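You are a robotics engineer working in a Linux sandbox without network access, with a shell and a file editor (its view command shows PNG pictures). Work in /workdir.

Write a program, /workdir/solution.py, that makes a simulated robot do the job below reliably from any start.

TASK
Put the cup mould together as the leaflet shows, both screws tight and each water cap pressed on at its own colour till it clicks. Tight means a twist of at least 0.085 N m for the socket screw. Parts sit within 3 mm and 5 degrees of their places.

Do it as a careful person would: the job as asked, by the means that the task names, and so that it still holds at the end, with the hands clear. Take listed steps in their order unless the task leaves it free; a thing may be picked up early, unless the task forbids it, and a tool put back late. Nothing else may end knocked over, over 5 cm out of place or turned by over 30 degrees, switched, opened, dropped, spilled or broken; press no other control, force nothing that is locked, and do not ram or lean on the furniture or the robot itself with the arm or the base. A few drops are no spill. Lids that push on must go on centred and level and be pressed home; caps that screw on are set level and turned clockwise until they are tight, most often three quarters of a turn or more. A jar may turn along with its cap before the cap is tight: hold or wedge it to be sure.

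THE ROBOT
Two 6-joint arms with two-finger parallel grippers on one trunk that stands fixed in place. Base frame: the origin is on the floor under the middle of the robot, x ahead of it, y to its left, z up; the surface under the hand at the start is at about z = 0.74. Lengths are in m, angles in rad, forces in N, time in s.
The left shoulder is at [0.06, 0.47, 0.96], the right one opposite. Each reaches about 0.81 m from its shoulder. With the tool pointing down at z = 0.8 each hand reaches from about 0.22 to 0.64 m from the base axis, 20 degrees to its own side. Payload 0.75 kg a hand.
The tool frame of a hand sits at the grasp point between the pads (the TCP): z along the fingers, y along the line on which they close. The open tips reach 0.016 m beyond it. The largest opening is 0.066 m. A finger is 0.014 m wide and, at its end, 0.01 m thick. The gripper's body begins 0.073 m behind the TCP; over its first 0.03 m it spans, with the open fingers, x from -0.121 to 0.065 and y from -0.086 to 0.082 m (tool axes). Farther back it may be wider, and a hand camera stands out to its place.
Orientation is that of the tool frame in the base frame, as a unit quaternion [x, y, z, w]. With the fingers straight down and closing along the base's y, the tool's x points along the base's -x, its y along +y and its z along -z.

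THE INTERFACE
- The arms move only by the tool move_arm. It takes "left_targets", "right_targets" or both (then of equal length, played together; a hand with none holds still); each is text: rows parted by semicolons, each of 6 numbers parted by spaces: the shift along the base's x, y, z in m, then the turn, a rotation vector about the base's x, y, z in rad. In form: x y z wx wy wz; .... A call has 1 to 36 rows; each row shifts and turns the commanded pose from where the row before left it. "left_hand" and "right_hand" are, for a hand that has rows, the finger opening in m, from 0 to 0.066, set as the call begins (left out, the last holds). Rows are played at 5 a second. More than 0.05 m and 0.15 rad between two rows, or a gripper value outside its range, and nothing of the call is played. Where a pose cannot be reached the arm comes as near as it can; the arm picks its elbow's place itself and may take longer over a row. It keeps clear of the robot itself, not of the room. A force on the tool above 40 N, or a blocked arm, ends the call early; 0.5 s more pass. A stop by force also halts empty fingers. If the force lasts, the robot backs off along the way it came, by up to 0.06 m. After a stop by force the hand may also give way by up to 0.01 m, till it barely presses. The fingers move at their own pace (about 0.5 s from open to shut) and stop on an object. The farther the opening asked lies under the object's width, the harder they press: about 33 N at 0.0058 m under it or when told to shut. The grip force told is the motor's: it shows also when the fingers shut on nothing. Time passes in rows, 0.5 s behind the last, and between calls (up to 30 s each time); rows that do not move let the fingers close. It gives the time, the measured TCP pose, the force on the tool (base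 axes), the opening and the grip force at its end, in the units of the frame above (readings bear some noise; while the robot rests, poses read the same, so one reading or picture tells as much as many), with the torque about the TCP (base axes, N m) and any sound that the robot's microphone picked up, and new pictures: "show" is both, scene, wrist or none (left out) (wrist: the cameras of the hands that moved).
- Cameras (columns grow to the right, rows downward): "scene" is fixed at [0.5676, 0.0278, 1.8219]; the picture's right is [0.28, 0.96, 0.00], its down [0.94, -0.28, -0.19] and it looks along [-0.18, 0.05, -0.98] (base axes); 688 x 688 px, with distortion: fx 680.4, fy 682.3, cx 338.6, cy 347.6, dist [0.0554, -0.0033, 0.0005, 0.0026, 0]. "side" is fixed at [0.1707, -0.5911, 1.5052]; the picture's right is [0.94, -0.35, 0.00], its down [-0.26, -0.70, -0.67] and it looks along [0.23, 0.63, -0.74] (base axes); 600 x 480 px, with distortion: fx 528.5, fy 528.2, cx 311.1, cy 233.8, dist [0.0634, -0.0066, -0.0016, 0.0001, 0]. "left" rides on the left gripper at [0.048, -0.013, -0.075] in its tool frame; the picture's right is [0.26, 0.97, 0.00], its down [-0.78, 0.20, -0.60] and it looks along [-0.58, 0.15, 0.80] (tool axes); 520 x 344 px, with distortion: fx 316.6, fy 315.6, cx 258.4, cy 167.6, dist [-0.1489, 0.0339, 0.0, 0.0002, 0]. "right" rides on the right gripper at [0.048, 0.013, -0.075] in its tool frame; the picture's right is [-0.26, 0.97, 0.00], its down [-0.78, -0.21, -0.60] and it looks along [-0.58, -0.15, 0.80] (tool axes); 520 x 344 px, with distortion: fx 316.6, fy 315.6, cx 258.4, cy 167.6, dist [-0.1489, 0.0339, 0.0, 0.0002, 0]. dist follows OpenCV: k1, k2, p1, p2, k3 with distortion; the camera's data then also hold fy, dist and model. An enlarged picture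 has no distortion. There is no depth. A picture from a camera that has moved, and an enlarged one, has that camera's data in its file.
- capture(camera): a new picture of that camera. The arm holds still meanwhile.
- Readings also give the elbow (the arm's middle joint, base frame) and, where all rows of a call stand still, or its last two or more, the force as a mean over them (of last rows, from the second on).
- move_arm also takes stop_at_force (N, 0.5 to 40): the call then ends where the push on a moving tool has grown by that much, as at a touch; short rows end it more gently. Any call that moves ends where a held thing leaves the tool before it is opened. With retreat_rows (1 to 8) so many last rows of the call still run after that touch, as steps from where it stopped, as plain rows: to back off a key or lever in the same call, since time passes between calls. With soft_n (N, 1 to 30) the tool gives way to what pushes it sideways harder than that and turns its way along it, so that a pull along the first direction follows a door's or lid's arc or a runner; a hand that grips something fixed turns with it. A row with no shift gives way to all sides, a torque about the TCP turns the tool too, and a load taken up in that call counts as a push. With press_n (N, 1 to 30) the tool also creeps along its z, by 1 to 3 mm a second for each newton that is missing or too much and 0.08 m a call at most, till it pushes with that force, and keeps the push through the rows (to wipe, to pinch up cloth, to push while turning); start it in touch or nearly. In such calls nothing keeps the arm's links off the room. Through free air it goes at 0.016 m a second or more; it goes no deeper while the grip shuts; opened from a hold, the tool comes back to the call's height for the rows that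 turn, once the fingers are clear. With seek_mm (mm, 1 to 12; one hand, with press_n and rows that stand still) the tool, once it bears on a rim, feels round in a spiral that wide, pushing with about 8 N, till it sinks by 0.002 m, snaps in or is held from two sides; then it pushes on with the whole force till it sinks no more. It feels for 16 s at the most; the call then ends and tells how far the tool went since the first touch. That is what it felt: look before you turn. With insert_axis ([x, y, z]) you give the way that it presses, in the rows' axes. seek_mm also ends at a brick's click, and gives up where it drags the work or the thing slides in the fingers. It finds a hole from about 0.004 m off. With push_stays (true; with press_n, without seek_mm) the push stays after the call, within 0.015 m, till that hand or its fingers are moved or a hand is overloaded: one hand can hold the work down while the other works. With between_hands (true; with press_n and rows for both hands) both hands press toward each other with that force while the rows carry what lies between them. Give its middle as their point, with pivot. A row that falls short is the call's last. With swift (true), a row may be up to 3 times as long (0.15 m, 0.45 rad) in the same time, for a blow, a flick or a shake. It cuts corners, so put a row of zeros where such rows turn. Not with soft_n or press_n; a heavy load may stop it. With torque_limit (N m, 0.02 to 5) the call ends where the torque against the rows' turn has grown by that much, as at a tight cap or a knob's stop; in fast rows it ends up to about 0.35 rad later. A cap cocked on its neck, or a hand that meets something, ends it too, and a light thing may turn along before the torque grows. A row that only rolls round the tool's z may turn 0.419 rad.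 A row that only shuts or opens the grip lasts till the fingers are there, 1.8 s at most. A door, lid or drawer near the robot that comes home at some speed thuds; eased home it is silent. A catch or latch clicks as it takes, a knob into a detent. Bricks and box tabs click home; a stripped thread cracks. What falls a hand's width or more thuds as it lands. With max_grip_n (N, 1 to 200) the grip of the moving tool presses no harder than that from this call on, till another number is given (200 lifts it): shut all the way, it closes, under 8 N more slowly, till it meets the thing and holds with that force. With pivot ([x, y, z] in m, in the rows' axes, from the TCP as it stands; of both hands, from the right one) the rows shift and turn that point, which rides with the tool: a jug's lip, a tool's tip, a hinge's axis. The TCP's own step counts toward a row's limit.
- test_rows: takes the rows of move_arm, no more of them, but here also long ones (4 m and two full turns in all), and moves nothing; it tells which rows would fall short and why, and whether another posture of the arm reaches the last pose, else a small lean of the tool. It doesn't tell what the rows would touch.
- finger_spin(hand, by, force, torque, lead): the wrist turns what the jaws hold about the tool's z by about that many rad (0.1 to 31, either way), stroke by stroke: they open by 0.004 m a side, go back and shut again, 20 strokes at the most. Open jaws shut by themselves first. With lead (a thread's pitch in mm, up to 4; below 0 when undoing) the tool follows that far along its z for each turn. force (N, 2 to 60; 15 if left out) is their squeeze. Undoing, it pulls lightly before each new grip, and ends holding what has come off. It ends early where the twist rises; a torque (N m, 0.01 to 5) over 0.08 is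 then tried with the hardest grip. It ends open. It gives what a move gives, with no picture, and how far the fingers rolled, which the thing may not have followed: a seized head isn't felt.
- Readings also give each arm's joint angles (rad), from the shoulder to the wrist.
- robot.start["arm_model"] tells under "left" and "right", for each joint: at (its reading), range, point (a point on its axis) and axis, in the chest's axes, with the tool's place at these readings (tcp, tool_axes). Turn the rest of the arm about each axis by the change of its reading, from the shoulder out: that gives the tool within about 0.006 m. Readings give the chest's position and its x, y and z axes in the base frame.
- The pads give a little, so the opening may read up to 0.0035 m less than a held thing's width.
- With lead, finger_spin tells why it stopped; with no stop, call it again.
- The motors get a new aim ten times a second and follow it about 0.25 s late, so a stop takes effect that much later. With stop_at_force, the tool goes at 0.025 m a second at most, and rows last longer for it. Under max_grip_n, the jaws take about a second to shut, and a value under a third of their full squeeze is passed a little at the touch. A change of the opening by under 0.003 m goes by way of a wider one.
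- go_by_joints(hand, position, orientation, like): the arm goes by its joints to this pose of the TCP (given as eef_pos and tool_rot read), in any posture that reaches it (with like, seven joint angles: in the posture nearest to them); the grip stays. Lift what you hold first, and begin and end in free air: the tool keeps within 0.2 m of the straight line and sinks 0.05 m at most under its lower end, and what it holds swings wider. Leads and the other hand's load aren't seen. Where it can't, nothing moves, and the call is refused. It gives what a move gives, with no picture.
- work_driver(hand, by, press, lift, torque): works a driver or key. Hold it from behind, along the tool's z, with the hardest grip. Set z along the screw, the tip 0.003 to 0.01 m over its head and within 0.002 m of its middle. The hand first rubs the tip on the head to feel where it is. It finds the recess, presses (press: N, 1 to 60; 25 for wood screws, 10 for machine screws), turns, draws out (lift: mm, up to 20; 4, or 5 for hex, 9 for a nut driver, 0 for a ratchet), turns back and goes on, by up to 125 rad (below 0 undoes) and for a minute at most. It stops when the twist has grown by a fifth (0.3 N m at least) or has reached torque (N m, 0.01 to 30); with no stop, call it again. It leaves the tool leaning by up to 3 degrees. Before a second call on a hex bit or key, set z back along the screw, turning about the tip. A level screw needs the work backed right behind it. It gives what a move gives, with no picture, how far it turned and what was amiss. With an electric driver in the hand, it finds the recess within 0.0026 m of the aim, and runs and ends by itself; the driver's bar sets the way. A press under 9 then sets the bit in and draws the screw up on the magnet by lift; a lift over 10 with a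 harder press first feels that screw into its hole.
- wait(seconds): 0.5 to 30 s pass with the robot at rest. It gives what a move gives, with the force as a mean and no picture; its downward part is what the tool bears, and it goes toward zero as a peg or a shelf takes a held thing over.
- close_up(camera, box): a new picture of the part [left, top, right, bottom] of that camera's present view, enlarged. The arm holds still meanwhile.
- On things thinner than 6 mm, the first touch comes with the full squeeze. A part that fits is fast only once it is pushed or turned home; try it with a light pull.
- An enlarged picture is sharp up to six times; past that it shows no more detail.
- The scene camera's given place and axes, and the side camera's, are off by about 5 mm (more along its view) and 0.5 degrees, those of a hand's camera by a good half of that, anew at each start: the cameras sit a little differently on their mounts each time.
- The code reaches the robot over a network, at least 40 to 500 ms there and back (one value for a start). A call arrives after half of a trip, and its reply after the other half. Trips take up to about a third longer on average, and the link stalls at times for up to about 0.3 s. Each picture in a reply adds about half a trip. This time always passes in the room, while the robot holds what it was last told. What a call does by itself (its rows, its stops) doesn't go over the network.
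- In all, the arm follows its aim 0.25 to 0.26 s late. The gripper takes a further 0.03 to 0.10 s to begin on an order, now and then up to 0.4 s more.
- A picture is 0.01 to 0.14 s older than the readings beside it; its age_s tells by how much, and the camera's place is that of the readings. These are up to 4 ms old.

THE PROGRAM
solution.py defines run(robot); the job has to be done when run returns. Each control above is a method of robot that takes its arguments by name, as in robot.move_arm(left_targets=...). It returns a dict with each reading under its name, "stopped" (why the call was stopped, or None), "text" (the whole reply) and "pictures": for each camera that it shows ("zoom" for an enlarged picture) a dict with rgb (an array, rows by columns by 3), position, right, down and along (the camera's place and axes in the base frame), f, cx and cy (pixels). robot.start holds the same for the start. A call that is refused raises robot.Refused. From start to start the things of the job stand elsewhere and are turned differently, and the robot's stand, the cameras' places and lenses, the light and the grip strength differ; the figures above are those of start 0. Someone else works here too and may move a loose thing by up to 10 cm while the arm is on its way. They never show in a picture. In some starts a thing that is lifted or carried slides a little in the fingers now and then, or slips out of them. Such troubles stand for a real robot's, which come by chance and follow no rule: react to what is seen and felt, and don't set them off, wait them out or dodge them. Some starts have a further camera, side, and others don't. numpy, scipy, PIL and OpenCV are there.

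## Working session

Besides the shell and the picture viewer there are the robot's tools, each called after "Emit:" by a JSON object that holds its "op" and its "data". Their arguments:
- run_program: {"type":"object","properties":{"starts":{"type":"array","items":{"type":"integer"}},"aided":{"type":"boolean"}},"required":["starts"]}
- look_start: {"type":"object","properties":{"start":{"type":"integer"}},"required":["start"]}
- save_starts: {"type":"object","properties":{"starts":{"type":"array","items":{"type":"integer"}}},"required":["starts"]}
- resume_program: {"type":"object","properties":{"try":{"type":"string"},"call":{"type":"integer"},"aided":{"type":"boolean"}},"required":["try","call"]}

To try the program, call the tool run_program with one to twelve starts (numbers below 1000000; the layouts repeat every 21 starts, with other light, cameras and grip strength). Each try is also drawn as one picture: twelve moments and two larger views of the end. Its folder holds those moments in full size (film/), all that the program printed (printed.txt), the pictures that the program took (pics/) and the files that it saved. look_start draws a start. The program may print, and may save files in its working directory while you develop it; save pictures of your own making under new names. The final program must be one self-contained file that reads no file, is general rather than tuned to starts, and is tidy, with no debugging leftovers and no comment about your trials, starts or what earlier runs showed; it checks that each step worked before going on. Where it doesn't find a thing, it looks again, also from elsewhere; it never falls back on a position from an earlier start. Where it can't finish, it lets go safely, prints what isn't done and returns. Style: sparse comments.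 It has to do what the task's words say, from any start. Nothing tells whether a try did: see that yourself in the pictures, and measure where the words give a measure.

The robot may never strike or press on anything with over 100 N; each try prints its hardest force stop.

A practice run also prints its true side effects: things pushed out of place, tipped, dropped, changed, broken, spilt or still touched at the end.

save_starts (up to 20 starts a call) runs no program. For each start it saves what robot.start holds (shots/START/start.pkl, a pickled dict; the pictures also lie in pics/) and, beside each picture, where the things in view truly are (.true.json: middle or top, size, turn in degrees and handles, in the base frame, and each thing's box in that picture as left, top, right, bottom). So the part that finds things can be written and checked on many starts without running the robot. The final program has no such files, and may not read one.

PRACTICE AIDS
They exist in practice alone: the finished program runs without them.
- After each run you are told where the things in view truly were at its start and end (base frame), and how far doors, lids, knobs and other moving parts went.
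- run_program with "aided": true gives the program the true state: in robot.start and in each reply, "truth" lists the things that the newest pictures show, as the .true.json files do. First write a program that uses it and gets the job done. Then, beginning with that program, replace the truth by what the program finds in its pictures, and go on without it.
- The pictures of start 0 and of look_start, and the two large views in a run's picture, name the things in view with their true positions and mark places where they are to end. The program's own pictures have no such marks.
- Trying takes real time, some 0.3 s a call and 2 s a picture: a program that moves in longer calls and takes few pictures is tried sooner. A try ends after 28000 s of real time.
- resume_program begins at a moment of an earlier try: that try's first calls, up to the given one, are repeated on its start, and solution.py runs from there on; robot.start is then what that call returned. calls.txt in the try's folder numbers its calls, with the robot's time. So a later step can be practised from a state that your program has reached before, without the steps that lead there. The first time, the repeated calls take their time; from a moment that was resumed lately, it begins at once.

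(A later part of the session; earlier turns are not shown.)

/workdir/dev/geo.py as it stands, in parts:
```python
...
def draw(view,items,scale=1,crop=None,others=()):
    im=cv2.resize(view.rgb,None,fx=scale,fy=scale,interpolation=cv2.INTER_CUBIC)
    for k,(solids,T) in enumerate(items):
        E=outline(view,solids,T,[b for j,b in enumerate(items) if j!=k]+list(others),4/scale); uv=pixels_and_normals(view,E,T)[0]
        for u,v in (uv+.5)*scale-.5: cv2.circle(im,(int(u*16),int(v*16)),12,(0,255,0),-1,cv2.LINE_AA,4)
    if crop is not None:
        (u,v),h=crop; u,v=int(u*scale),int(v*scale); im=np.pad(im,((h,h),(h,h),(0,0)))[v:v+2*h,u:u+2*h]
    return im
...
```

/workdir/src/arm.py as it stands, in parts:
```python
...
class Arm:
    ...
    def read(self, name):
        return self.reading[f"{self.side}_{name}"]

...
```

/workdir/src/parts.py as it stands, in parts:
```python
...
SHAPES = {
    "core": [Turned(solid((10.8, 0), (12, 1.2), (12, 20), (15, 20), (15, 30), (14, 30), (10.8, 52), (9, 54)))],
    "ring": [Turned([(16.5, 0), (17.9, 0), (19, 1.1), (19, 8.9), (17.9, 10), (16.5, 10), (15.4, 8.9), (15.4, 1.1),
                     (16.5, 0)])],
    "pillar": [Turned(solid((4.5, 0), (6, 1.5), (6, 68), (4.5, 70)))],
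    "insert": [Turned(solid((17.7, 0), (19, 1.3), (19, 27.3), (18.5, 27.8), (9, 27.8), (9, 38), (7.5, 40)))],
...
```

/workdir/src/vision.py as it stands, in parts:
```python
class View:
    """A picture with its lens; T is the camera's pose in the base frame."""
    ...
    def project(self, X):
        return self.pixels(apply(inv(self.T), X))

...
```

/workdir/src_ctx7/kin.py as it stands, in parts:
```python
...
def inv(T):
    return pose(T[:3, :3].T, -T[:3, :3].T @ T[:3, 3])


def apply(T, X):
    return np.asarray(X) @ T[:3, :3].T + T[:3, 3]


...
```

Emit:
{"op": "run_program", "data": {"starts": [0,5,10], "aided": true}}

```text
start 0: the program ran to its end; ended at 384 s after 126 calls; force stops 0; side effects: none; picture: runs/019_start0/film.png
truly, at the start (base frame, m): blue stripper plate middle [0.368, 0.351, 0.745], turned -122.0 degrees; thick cavity plate middle [0.489, 0.409, 0.754], turned 83.0 degrees; black runner plate middle [0.637, 0.32, 0.747], turned -10.0 degrees; guide pillar middle [0.597, 0.13, 0.779], turned -90.0 degrees; copper core middle [0.644, -0.021, 0.767], turned -69.0 degrees; brass stripper ring middle [0.417, -0.334, 0.745], turned -136.0 degrees; steel cavity insert middle [0.394, -0.19, 0.76], turned -135.0 degrees; guide pillar middle [0.597, 0.085, 0.779], turned -90.0 degrees; copper core middle [0.505, -0.291, 0.767], turned -154.0 degrees; brass stripper ring middle [0.35, -0.086, 0.745], turned -11.0 degrees; steel cavity insert middle [0.285, 0.012, 0.76], turned -11.0 degrees; sprue bush middle [0.436, 0.209, 0.753], turned 20.0 degrees; wide locating ring middle [0.363, 0.005, 0.746], turned 148.0 degrees; socket screw middle [0.578, 0.049, 0.752], turned -61.0 degrees; socket screw middle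 [0.55, 0.013, 0.752], turned -140.0 degrees; blue water cap middle [0.295, 0.174, 0.753], turned 72.0 degrees
truly, at the end (base frame, m): blue stripper plate middle [0.368, 0.351, 0.745], turned -122.0 degrees; thick cavity plate middle [0.489, 0.409, 0.754], turned 83.0 degrees; black runner plate middle [0.637, 0.32, 0.747], turned -10.0 degrees; guide pillar middle [0.597, 0.13, 0.779], turned -90.0 degrees; copper core middle [0.644, -0.021, 0.767], turned -69.0 degrees; brass stripper ring middle [0.417, -0.334, 0.745], turned -136.0 degrees; steel cavity insert middle [0.394, -0.19, 0.76], turned -135.0 degrees; guide pillar middle [0.597, 0.085, 0.779], turned -90.0 degrees; copper core middle [0.505, -0.291, 0.767], turned -154.0 degrees; brass stripper ring middle [0.35, -0.086, 0.745], turned -11.0 degrees; steel cavity insert middle [0.285, 0.012, 0.76], turned -11.0 degrees; sprue bush middle [0.436, 0.209, 0.753], turned 20.0 degrees; wide locating ring middle [0.363, 0.005, 0.746], turned 148.0 degrees; socket screw middle [0.578, 0.049, 0.752], turned -61.0 degrees; socket screw middle [0.55, 0.013, 0.752], turned -140.0 degrees; blue water cap middle [0.295, 0.174, 0.753], turned 72.0 degrees
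[115 p58 358s 279r] NOTE pecks key holder 1
[126 p59 384s 292r] NOTE end

start 5: the program ran to its end; ended at 247 s after 67 calls; force stops 0; side effects: none; picture: runs/019_start5/film.png
truly, at the start (base frame, m): blue stripper plate middle [0.386, 0.541, 0.745], turned 99.0 degrees; thick cavity plate middle [0.504, 0.525, 0.754], turned 109.0 degrees; black runner plate middle [0.703, 0.518, 0.747], turned 79.0 degrees; guide pillar middle [0.647, 0.28, 0.779], turned -90.0 degrees; copper core middle [0.413, 0.205, 0.767], turned 102.0 degrees; brass stripper ring middle [0.409, 0.287, 0.745], turned -75.0 degrees; steel cavity insert middle [0.568, -0.244, 0.76], turned 109.0 degrees; guide pillar middle [0.647, 0.235, 0.779], turned -90.0 degrees; copper core middle [0.439, 0.071, 0.767], turned 117.0 degrees; brass stripper ring middle [0.478, -0.026, 0.745], turned -127.0 degrees; steel cavity insert middle [0.496, -0.101, 0.76], turned -112.0 degrees; sprue bush middle [0.464, 0.009, 0.753], turned 104.0 degrees; wide locating ring middle [0.352, 0.38, 0.746], turned 42.0 degrees; socket screw middle [0.612, 0.01, 0.752], turned -158.0 degrees; socket screw middle [0.552, -0.026, 0.752], turned 90.0 degrees; blue water cap middle [0.466, 0.394, 0.753], turned 55.0 degrees
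truly, at the end (base frame, m): blue stripper plate middle [0.386, 0.541, 0.745], turned 99.0 degrees; thick cavity plate middle [0.504, 0.525, 0.754], turned 109.0 degrees; black runner plate middle [0.703, 0.518, 0.747], turned 79.0 degrees; guide pillar middle [0.647, 0.28, 0.779], turned -90.0 degrees; copper core middle [0.413, 0.205, 0.767], turned 102.0 degrees; brass stripper ring middle [0.409, 0.287, 0.745], turned -75.0 degrees; steel cavity insert middle [0.568, -0.244, 0.76], turned 109.0 degrees; guide pillar middle [0.647, 0.235, 0.779], turned -90.0 degrees; copper core middle [0.439, 0.071, 0.767], turned 117.0 degrees; brass stripper ring middle [0.478, -0.026, 0.745], turned -127.0 degrees; steel cavity insert middle [0.496, -0.101, 0.76], turned -112.0 degrees; sprue bush middle [0.464, 0.009, 0.753], turned 104.0 degrees; wide locating ring middle [0.352, 0.38, 0.746], turned 42.0 degrees; socket screw middle [0.612, 0.01, 0.752], turned -158.0 degrees; socket screw middle [0.552, -0.026, 0.752], turned 90.0 degrees; blue water cap middle [0.466, 0.394, 0.753], turned 55.0 degrees
ey, job.key_plan)
    ~~~~~~~~^^^^^^^^^^^^^^^^^^^
  File "solution.py", line 2018, in take
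    self.look_at(arm, thing)
    ~~~~~~~~~~~~^^^^^^^^^^^^
  File "solution.py", line 1933, in look_at
    raise Trouble(f"the {thing.kind} is not where it was")
<run_path>.Trouble: the key is not where it was

[67 p37 247s 205r] NOTE end

start 10: the program ran to its end; ended at 378 s after 145 calls; force stops 0; side effects: none; picture: runs/019_start10/film.png
truly, at the start (base frame, m): blue stripper plate middle [0.362, 0.208, 0.745], turned -67.0 degrees; thick cavity plate middle [0.49, 0.147, 0.754], turned -98.0 degrees; black runner plate middle [0.609, 0.163, 0.747], turned 103.0 degrees; guide pillar middle [0.597, -0.02, 0.779], turned -90.0 degrees; copper core middle [0.646, -0.386, 0.767], turned 70.0 degrees; brass stripper ring middle [0.656, -0.231, 0.745], turned 48.0 degrees; steel cavity insert middle [0.53, -0.337, 0.76], turned -35.0 degrees; guide pillar middle [0.597, -0.065, 0.779], turned -90.0 degrees; copper core middle [0.305, -0.527, 0.767], turned 166.0 degrees; brass stripper ring middle [0.313, -0.183, 0.745], turned 91.0 degrees; steel cavity insert middle [0.455, -0.345, 0.76], turned -56.0 degrees; sprue bush middle [0.492, -0.426, 0.753], turned 62.0 degrees; wide locating ring middle [0.297, -0.021, 0.746], turned -59.0 degrees; socket screw middle [0.554, -0.047, 0.752], turned -94.0 degrees; socket screw middle [0.545, -0.223, 0.752], turned 172.0 degrees; blue water cap middle [0.481, 0.03, 0.753], turned -98.0 degrees
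truly, at the end (base frame, m): blue stripper plate middle [0.362, 0.208, 0.745], turned -67.0 degrees; thick cavity plate middle [0.49, 0.147, 0.754], turned -98.0 degrees; black runner plate middle [0.609, 0.163, 0.747], turned 103.0 degrees; guide pillar middle [0.597, -0.02, 0.779], turned -90.0 degrees; copper core middle [0.646, -0.386, 0.767], turned 70.0 degrees; brass stripper ring middle [0.656, -0.231, 0.745], turned 48.0 degrees; steel cavity insert middle [0.53, -0.337, 0.76], turned -35.0 degrees; guide pillar middle [0.597, -0.065, 0.779], turned -90.0 degrees; copper core middle [0.305, -0.527, 0.767], turned 166.0 degrees; brass stripper ring middle [0.313, -0.183, 0.745], turned 91.0 degrees; steel cavity insert middle [0.455, -0.345, 0.76], turned -56.0 degrees; sprue bush middle [0.492, -0.426, 0.753], turned 62.0 degrees; wide locating ring middle [0.297, -0.021, 0.746], turned -59.0 degrees; socket screw middle [0.554, -0.047, 0.752], turned -94.0 degrees; socket screw middle [0.545, -0.223, 0.752], turned 172.0 degrees; blue water cap middle [0.481, 0.03, 0.753], turned -98.0 degrees
[135 p65 352s 294r] NOTE pecks key holder 2
[145 p66 378s 307r] NOTE end
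```

```bash
cd /workdir; for r in 0 5 10; do echo == $r; dev/L 019_start$r | grep -v "still there\|locate\|top \|looking for\|missing" | cut -c1-170 | grep -v "^ *\[\|^  File\|^    " ; dev/L 019_start$r | grep -v "still there\|locate\|top \|looking for\|missing" | cut -c1-170 | grep "^\[" ; done 2>&1 | grep -v "^$" | head -190
```

```text
== 0
[11 p8 17s 24r] rack 0.86 [ 0. 137.] -90.0
[11 p8 17s 25r] key 0.68 [243.1 134.8] -89.0
[11 p8 17s 25r] holder 0.76 [240.1 135. ] 91.0
[38 p20 159s 150r] shot screw [-0.02 0.17 0.23]
[38 p20 159s 150r] heading [0.5573 0.0191] 12.6
[41 p22 167s 154r] shot screw [-0.22 -0.05 0.22]
[41 p22 167s 155r] heading [0.5573 0.0191] 12.2
[44 p24 172s 158r] shot screw [-0.4 -0.12 0.23]
[44 p24 172s 159r] heading [0.5573 0.0191] 11.6
[48 p26 184s 166r] shot screw [-0.03 0.17 0.22]
[48 p26 184s 166r] heading [0.5862 0.0554] -29.2
[51 p28 192s 170r] shot screw [-0.22 -0.06 0.23]
[51 p28 192s 171r] heading [0.5862 0.0554] 21.5
[54 p30 196s 174r] shot screw [-0.39 -0.15 0.22]
[54 p30 196s 174r] heading [0.5862 0.0554] 27.1
[60 p32 218s 185r] shot inholder [-0.14 0.17 0.21]
[63 p34 224s 189r] shot inholder [-0.29 -0.07 0.2 ]
[66 p36 232s 193r] shot inholder [-0.04 -0.42 0.17]
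[66 p36 232s 197r] key right 42.0 Stance(cost=np.float64(0.9237576608575542), turn=array([[-1., -0., 0., 0.],
[68 p37 240s 200r] seen key 0.63 [-1. 1.8 0. ]
[70 p38 243s 203r] seen key 0.55 [ 1. -2.5 -0. ]
[75 p38 251s 206r] at grasp 4 [-0.6 0.8 0.1 11.2 -1. -2. ]
[76 p38 252s 206r] gripped 0.0151 32.9 [-0.6 0.6 -0. 10.3 -0.5 -2.4]
[77 p38 256s 208r] lifted 0.0151 [2.7, 0.0, -4.1]
[78 p39 256s 209r] wide 0.43 0.75 [ 0. 1.8 -4.6 20.8 -1. 6.6]
[78 p39 256s 209r] in hand 0.75 [ 3.78 -0.16 -4.61] [-0.05 -1.19 0.39]
[80 p40 261s 212r] in hand 0.81 [ 4.15 -0.11 -4.51] [-0.06 -0.96 0.57]
[80 p40 261s 216r] posts 75 [array([-0. , 0.22, 0.13]), array([-0.25, -0.1 , 0.11])]
[83 p42 271s 222r] shot tip [-0. 0.22 0.14]
[84 p43 271s 223r] barred [-0.52 0.48 0.93 -1.23 0.45] [-1.37 0.58 0.92 1.72 0.7 ] 1.0 0.87 -0.014 0.012
[84 p43 271s 223r] barred [-0.52 0.48 0.93 -1.23 0.45] [-1.37 0.58 0.92 1.72 0.7 ] 1.0 0.79 -0.014 0.012
[84 p43 271s 223r] barred [-0.52 0.48 0.93 -1.23 0.45] [-1.37 0.58 0.92 1.72 0.7 ] 1.0 0.64 -0.002 0.012
[88 p45 284s 231r] shot tip [-0.25 -0.1 0.12]
[89 p46 284s 231r] barred [-1.38 0.58 0.93 1.72 0.7 ] [-0.48 0.55 0.92 -1.57 0.45] 1.0 1.0 -0.014 0.012
[89 p46 284s 232r] barred [-1.38 0.58 0.93 1.72 0.7 ] [-0.48 0.55 0.92 -1.57 0.45] 1.0 0.77 -0.015 0.012
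[89 p46 284s 232r] barred [-1.38 0.58 0.93 1.72 0.7 ] [-0.48 0.55 0.92 -1.57 0.45] 1.0 0.62 -0.004 0.012
[93 p48 298s 240r] shot tip [0.06 0.21 0.13]
[98 p50 321s 252r] in hand 0.89 [ 4.44 -0.04 -4.48] [-0.06 -0.82 0.52]
[99 p50 324s 255r] posts 83 [array([-0.07, 0.33, 0.17]), array([-0.42, 0.08, 0.17])]
[102 p52 332s 261r] target 0.77 [ 0.49 0.21 -0.21]
[102 p52 332s 261r] load 0.88 [-0.37 0.54 -0.56 -9.83 -1.95 -0.23]
[102 p52 332s 261r] load 0.94 [ 0.8 -1.48 2.93 -6.16 1.17 -3.78]
[105 p54 341s 267r] target 0.61 [0.26 0.82 0.26]
[105 p54 341s 267r] load 0.57 [ 0.15 -0.81 -0.48 -10.61 -2.35 -3.59]
[105 p54 341s 267r] load 0.68 [-0.14 0.7 -0.65 0.99 2.21 0.15]
[105 p54 341s 267r] hovering [-3.01 -0.43 8.33 0.1 1.39 -0.83]
[108 p54 346s 270r] ready [-0.02 -0.87 3.57 0.45 -0.1 -0.34] [-0.18 -0.21]
[109 p54 348s 270r] dipped [-0.76 0.67 -4.4 0.98 0.09 -0.45] [-8.7, -2.0, 0.5]
[112 p56 350s 273r] target 0.65 [ 0.02 0.49 -0.18]
[112 p56 350s 273r] load 0.99 [-0.47 -0.04 -1.16 1.93 -7.56 -0.52]
[112 p56 350s 273r] load 0.66 [ 0.24 0.48 0.38 -1.28 5.24 -0.04]
[115 p58 358s 278r] target 0.79 [ 0.6 0.25 -0.25]
[115 p58 358s 279r] load 0.93 [-0.17 0.04 -0.6 -0.85 -4.54 -3.84]
[115 p58 358s 279r] load 0.89 [ 0.17 0.08 -0.11 -0.92 6.52 0.35]
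[115 p58 358s 279r] pecked [-0.2 0.88 -5.89 0.96 0.15 -0.68]
[115 p58 358s 279r] NOTE pecks key holder 1
[116 p58 361s 280r] down [ 0.88 -0.97 23.88 -0.1 -0.14 0.1 ] [1.4, 0.4, 1.8]
[117 p58 363s 281r] down [ 0.96 -0.9 14.73 -0.12 -0.15 0.31] [1.1, 0.3, 1.5]
[118 p58 365s 282r] down [ 0.87 -1.07 4.68 -0.07 -0.14 0.09] [0.3, 0.4, 2.0]
[119 p58 366s 283r] down [ 0.46 -0.44 1.13 0.08 -0.04 0.1 ] [-0.3, -1.2, 1.4]
[120 p58 368s 283r] down [ 0.41 0.39 -2.71 -0.05 -0.09 0.13] [5.9, 0.8, -3.2]
[125 p59 380s 291r] seen key 0.68 [-0.2 -4.1 -0. ]
[126 p59 384s 292r] NOTE end
== 5
Traceback (most recent call last):
 File "solution.py", line 2508, in run
 experiment(job)
 ~~~~~~~~~~^^^^^
 File "solution.py", line 2475, in experiment
 job.take(key, job.key_plan)
 ~~~~~~~~^^^^^^^^^^^^^^^^^^^
 File "solution.py", line 2018, in take
 self.look_at(arm, thing)
 ~~~~~~~~~~~~^^^^^^^^^^^^
 File "solution.py", line 1933, in look_at
 raise Trouble(f"the {thing.kind} is not where it was")
<run_path>.Trouble: the key is not where it was
[11 p8 16s 22r] rack 0.79 [ -0.1 137. ] -90.0
[11 p8 16s 23r] key 0.53 [239.3 132.4] -90.0
[11 p8 16s 23r] holder 0.7 [239.9 134.9] 90.0
[36 p20 151s 148r] shot screw [-0. -0.16 0.22]
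[36 p20 151s 148r] heading [ 0.5653 -0.0218] -1.8
[39 p22 160s 153r] shot screw [-0.25 0.1 0.21]
[39 p22 160s 153r] heading [ 0.5653 -0.0218] -0.1
[42 p24 164s 156r] shot screw [-0.39 0.14 0.23]
[42 p24 164s 157r] heading [ 0.5653 -0.0218] -5.8
[47 p26 186s 168r] shot screw [-0.09 0.14 0.23]
[47 p26 186s 168r] heading [0.6254 0.0137] -7.0
[50 p28 193s 172r] shot screw [-0.24 -0.04 0.21]
[50 p28 193s 172r] heading [0.6254 0.0137] -2.8
[53 p30 198s 177r] shot screw [-0.4 -0.12 0.19]
[53 p30 198s 177r] heading [0.6254 0.0137] -24.8
[59 p32 222s 188r] shot inholder [-0.24 0.06 0.2 ]
[62 p34 228s 191r] shot inholder [-0.32 -0.14 0.18]
[65 p36 237s 197r] shot inholder [-0.03 -0.42 0.17]
[65 p36 237s 201r] key right 59.99999999999999 Stance(cost=np.float64(2.1719412735606443), turn=array([[-0.9703, -0.2419, 0. , 0. ],
[67 p37 247s 205r] seen key 0.32 [-2.8 -0.4 -0. ]
[67 p37 247s 205r] NOTE end
== 10
[14 p11 17s 29r] rack 0.79 [ 0.1 137.1] -90.0
[14 p11 17s 31r] key 0.38 [240.3 135.5] 84.0
[14 p11 17s 31r] holder 0.72 [240.1 135.1] -90.0
[41 p23 149s 152r] shot screw [-0.16 -0.15 0.23]
[41 p23 149s 153r] heading [ 0.5431 -0.0556] -3.1
[44 p25 156s 157r] shot screw [-0.25 0.11 0.23]
[44 p25 156s 157r] heading [ 0.5431 -0.0556] -2.3
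[47 p27 160s 160r] shot screw [-0.35 0.14 0.2 ]
[47 p27 160s 161r] heading [ 0.5431 -0.0556] 24.7
[51 p29 168s 167r] shot screw [-0.22 0.01 0.22]
[51 p29 168s 167r] heading [ 0.533 -0.2314] 18.8
[54 p31 173s 170r] shot screw [-0.17 0.13 0.23]
[54 p31 173s 170r] heading [ 0.533 -0.2314] 20.0
[57 p33 178s 174r] shot screw [-0.27 0.3 0.21]
[57 p33 178s 174r] heading [ 0.533 -0.2314] 20.4
[61 p35 186s 180r] shot inholder [-0.06 0.14 0.2 ]
[64 p37 192s 183r] shot inholder [-0.16 0. 0.21]
[67 p39 200s 188r] shot inholder [-0.15 -0.4 0.17]
[67 p39 200s 192r] key right 6.000000000000001 Stance(cost=np.float64(0.5386634702376465), turn=array([[ 1., -0., 0., 0.],
[69 p40 210s 197r] seen key 0.72 [-0.9 -2.3 -0. ]
[71 p41 213s 199r] seen key 0.59 [-0.4 -1.1 -0. ]
[73 p41 218s 201r] at grasp 1 [-0. -0.3 -0.3 3.1 -3.8 0.2]
[74 p41 218s 201r] gripped 0.0148 32.6 [-0.1 -0.4 -0.9 3. -3.1 2.2]
[75 p41 222s 203r] lifted 0.0148 [-3.2, -1.1, -1.6]
[76 p42 222s 205r] wide 0.29 0.94 [ 0. 3.2 -5.6 31.3 -1.3 4.5]
[76 p42 222s 205r] in hand 0.94 [ 6.23 -0.17 -5.64] [-0.07 -1.79 0.27]
[78 p43 227s 208r] in hand 0.93 [ 6.98 -0.27 -5.92] [-0.11 -1.99 0.35]
[78 p43 227s 211r] posts 74 [array([0.05, 0.28, 0.11]), array([-0.28, 0.02, 0.11])]
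[81 p45 238s 218r] shot tip [0.05 0.28 0.12]
[82 p46 238s 219r] barred [-0.59 0.56 0.93 -1.32 0.71] [-1.46 0.59 0.92 1.35 0.7 ] 1.0 0.91 -0.014 0.012
[82 p46 238s 219r] barred [-0.59 0.56 0.93 -1.32 0.71] [-1.46 0.59 0.92 1.35 0.7 ] 1.0 0.6 -0.002 0.012
[86 p48 250s 226r] shot tip [-0.28 0.02 0.12]
[87 p49 250s 227r] barred [-1.46 0.59 0.93 1.34 0.69] [-0.77 0.57 0.92 -1.45 0.2 ] 1.0 1.2 -0.014 0.012
[87 p49 250s 227r] barred [-1.46 0.59 0.93 1.34 0.69] [-0.77 0.57 0.92 -1.45 0.2 ] 1.0 0.85 -0.005 0.012
[91 p51 262s 235r] shot tip [0.02 0.26 0.15]
[97 p53 286s 247r] in hand 0.91 [ 7.46 -0.21 -8.78] [-0.17 -2.4 0.33]
[98 p53 287s 249r] posts 76 [array([-0.08, 0.44, 0.17]), array([-0.42, 0.22, 0.17])]
[101 p55 296s 255r] target 0.87 [ 0.61 -0.16 0.74]
[101 p55 296s 255r] load 0.89 [ -0.91 -0.23 0.07 -18.44 11.98 4.26]
[101 p55 296s 255r] load 0.97 [ 1.31 -1.22 3.77 -4.51 -4.23 -1.86]
[104 p57 303s 260r] target 0.68 [ 0.23 0.54 -0.09]
[104 p57 303s 261r] load 0.58 [ 0.49 -2.89 -1.22 -15.57 -3.56 -2.68]
[104 p57 303s 261r] load 0.99 [ 0.57 1.19 0.33 9.32 -4.01 1.56]
[104 p57 303s 261r] hovering [-5.2 -1.03 12.94 0.13 1.66 -0.01]
[112 p57 316s 267r] ready [ 0.34 -0.76 1.69 0.78 0.62 0.35] [0.24 0.16]
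[113 p57 317s 268r] dipped [ 0.93 -0.54 -0.48 0.92 0.54 0.33] [-5.0, -0.2, 1.3]
[116 p59 319s 271r] target 0.67 [0.19 0.2 0.23]
[116 p59 319s 271r] load 0.86 [-0.68 -0.58 -1.02 0.31 -1.64 0.26]
[116 p59 319s 271r] load 0.97 [ 0.52 0.16 1.16 -3.49 1.47 0.02]
[119 p61 327s 276r] target 0.79 [ 1.22 -0.15 1.14]
[119 p61 327s 277r] load 0.51 [-1.87 0.91 0.66 -0.92 -1.63 -0.69]
[119 p61 327s 277r] load 0.98 [0.4 0.13 0. 1.52 7.8 0.03]
[119 p61 327s 277r] pecked [1.39 1.13 0.32 1.25 0.72 0.31]
[128 p61 342s 285r] ready [ 1.3 -1.24 1.44 0.75 0.61 1.42] [0.89 1.09]
[129 p61 343s 285r] dipped [ 0.64 1.21 -2.99 1.36 0.77 1.44] [-2.9, -0.7, 1.5]
[132 p63 345s 288r] target 0.8 [ 0.84 -0.22 0.96]
[132 p63 345s 288r] load 0.85 [ -0.48 0.61 -1.76 -6.67 -13.75 1.27]
[132 p63 345s 288r] load 0.97 [ 0.59 0.11 0.01 -1.14 9.02 -0.07]
[135 p65 352s 293r] target 0.64 [0.31 0.37 0.28]
[135 p65 352s 293r] load 0.95 [ 0.17 -1.63 -3.57 7.29 0.89 -0.42]
[135 p65 352s 294r] load 0.97 [ 0.35 0.87 -0.06 2.36 -1.35 0.2 ]
[135 p65 352s 294r] pecked [ 0.66 0.56 -8.37 1.07 0.64 1.49]
[135 p65 352s 294r] NOTE pecks key holder 2
[136 p65 355s 295r] down [-1.04 0.2 19.05 0.22 -0.19 -0.59] [12.3, 1.2, -0.6]
[137 p65 357s 296r] down [-1.09 -0.4 8.67 -0.04 -0.21 -0.31] [2.1, 0.4, 2.1]
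[138 p65 359s 297r] down [-1.12 -0.74 0.26 -0.07 -0.19 -0.19] [-0.5, 0.2, 1.2]
[144 p66 374s 306r] seen key 0.72 [ 1.6 -2.7 -0. ]
[145 p66 378s 307r] NOTE end
```

```bash
cd /workdir; ls runs/019_start0/pics | head -80 | tr '\n' ' '; cat > dev/dl.py <<'EOF'
exec(open('dev/geo.py').read())
def unflat(x):
    if isinstance(x,dict) and 'rgb' in x:
        T=x['T']; v=View(dict(rgb=x['rgb'],f=x['f'][0],fy=x['f'][1],cx=x['c'][0],cy=x['c'][1],dist=x['dist'],right=T[:3,0],down=T[:3,1],along=T[:3,2],position=T[:3,3])); return v
    return x
def data(run): return [[unflat(x) for x in d] for d in pickle.load(open(f'runs/{run}/data.pkl','rb'))]
def show(ims,cols,path='my/z.png'):
    H,W=max(i.shape[0] for i in ims),max(i.shape[1] for i in ims)
    ims=[np.pad(i,((0,H-i.shape[0]),(0,W-i.shape[1]),(0,0))) for i in ims]
    while len(ims)%cols: ims.append(ims[0]*0)
    cv2.imwrite(path,np.vstack([np.hstack(ims[i:i+cols]) for i in range(0,len(ims),cols)])[...,::-1])
EOF
python3 - <<'EOF'
exec(open('/workdir/dev/dl.py').read())
D=data('019_start0'); print([(d[0],d[1]) for d in D])
tips=[d for d in D if d[0]=='tip']
ims=[]
for d in tips: ims+=[v.rgb for v in d[3:]]
show(ims,3)
EOF
```

```text
000_left.json 000_left.png 000_right.json 000_right.png 000_scene.json 000_scene.png 000_side.json 000_side.png 006_scene.json 006_scene.png 007_zoom.json 007_zoom.png 008_zoom.json 008_zoom.png 010_zoom.json 010_zoom.png 011_zoom.json 011_zoom.png 012_zoom.json 012_zoom.png 013_zoom.json 013_zoom.png 014_zoom.json 014_zoom.png 017_left.json 017_left.png 019_left.json 019_left.png 022_left.json 022_left.png 025_left.json 025_left.png 027_left.json 027_left.png 033_right.json 033_right.png 035_right.json 035_right.png 038_right.json 038_right.png 040_right.json 040_right.png 043_right.json 043_right.png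 049_left.json 049_left.png 050_zoom.json 050_zoom.png 052_left.json 052_left.png 053_zoom.json 053_zoom.png 056_left.json 056_left.png 057_zoom.json 057_zoom.png 061_left.json 061_left.png 062_zoom.json 062_zoom.png 064_left.json 064_left.png 065_zoom.json 065_zoom.png 068_left.json 068_left.png 069_zoom.json 069_zoom.png 075_right.json 075_right.png 076_zoom.json 076_zoom.png 079_right.json 079_right.png 080_zoom.json 080_zoom.png 083_right.json 083_right.png 084_zoom.json 084_zoom.png [('screw', 19), ('screw', 21), ('screw', 23), ('screw', 25), ('screw', 27), ('screw', 29), ('inholder', 31), ('inholder', 33), ('inholder', 35), ('tip', 41), ('tip', 44), ('tip', 47), ('watch', 52), ('watch', 54), ('watch', 56), ('watch', 58)]
```

View /workdir/my/z.png

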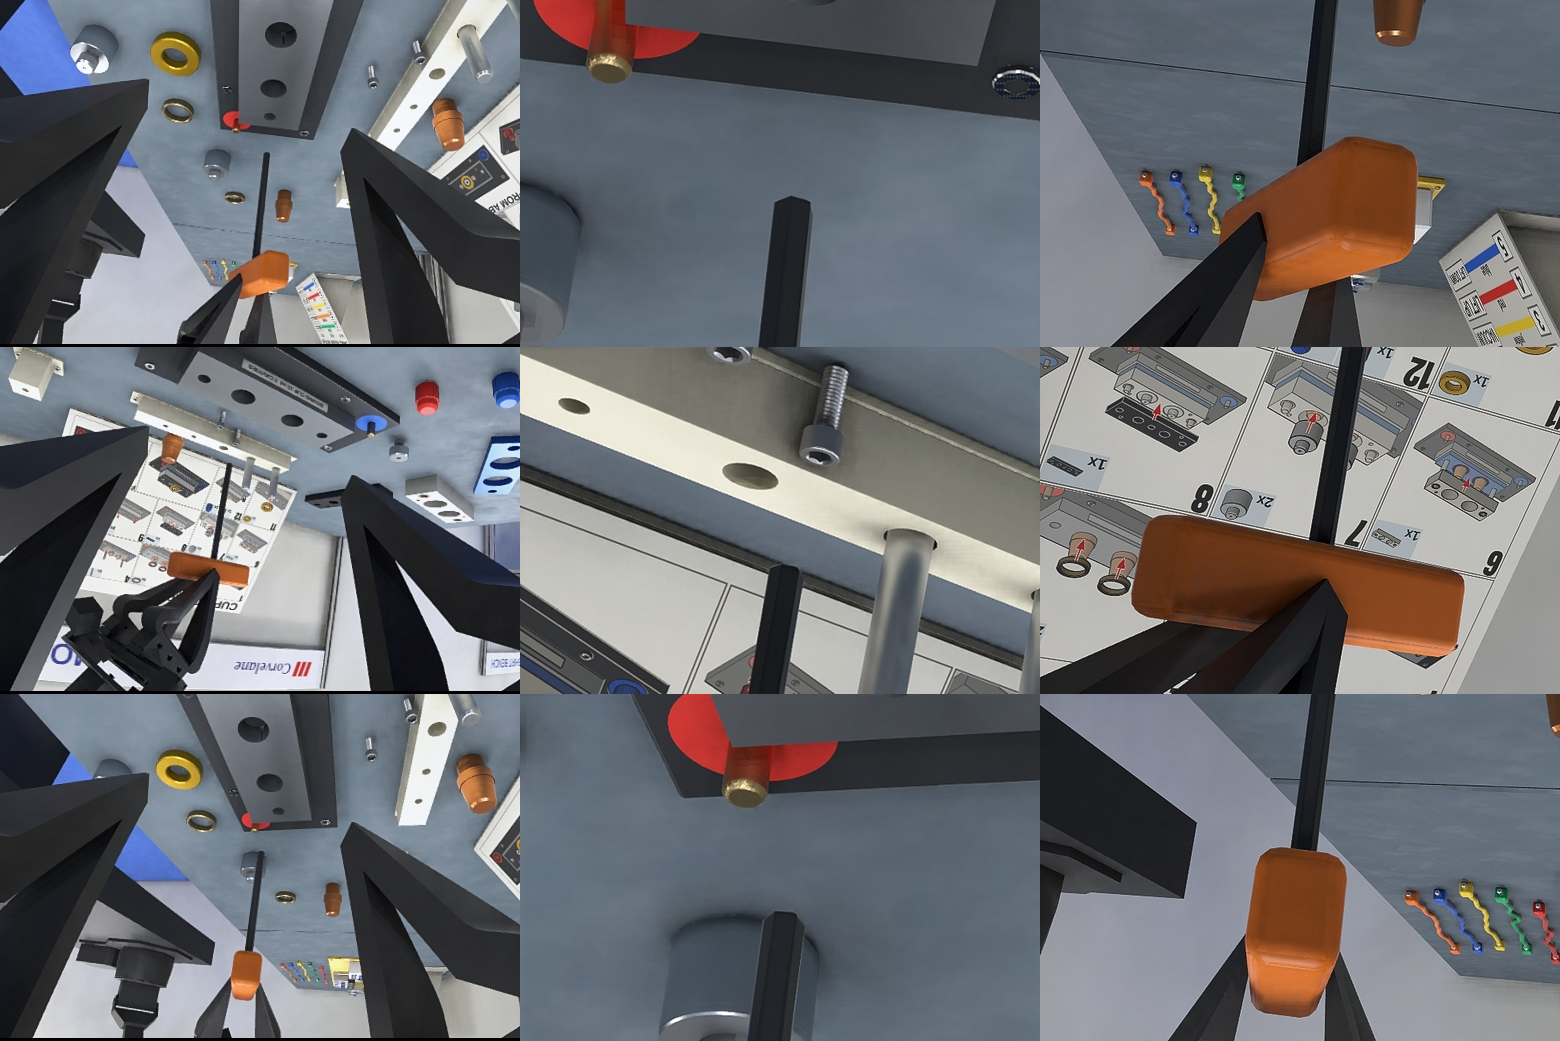

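```bash
cd /workdir; python3 - <<'EOF'
exec(open('/workdir/dev/dl.py').read())
ims=[]
for run in ('019_start0','019_start10'):
    D=data(run)
    for d in [d for d in D if d[0]=='tip']:
        T,v=d[2],d[4]; e=apply(inv(T),v.T[:3,3]); print(np.degrees(np.arctan2(e[1],e[0])).round(),np.degrees(np.arctan2(e[2],np.hypot(*e[:2]))).round())
        u,w=v.project(T[:3,3]).astype(int); im=np.pad(v.rgb,((100,100),(100,100),(0,0)))[w+100-20:w+100+110,u+100-60:u+100+60]
        im=(np.clip(im/255*2.2,0,1)**0.7*255).astype(np.uint8)
        ims.append(cv2.resize(im[::-1,::-1],None,fx=4,fy=4,interpolation=cv2.INTER_CUBIC))
show(ims,3)
D=data('019_start0')+data('019_start5')
ims=[]
for d in [d for d in D if d[0]=='inholder'][:6]:
    K,H=d[2]; ims.append(draw(d[4],[(SHAPES['key'],K),(SHAPES['holder'],H)])[::-1,::-1])
show(ims,3,'my/y.png')
EOF
```

```text
17.0 32.0
128.0 22.0
-0.0 32.0
13.0 23.0
109.0 22.0
18.0 30.0
```

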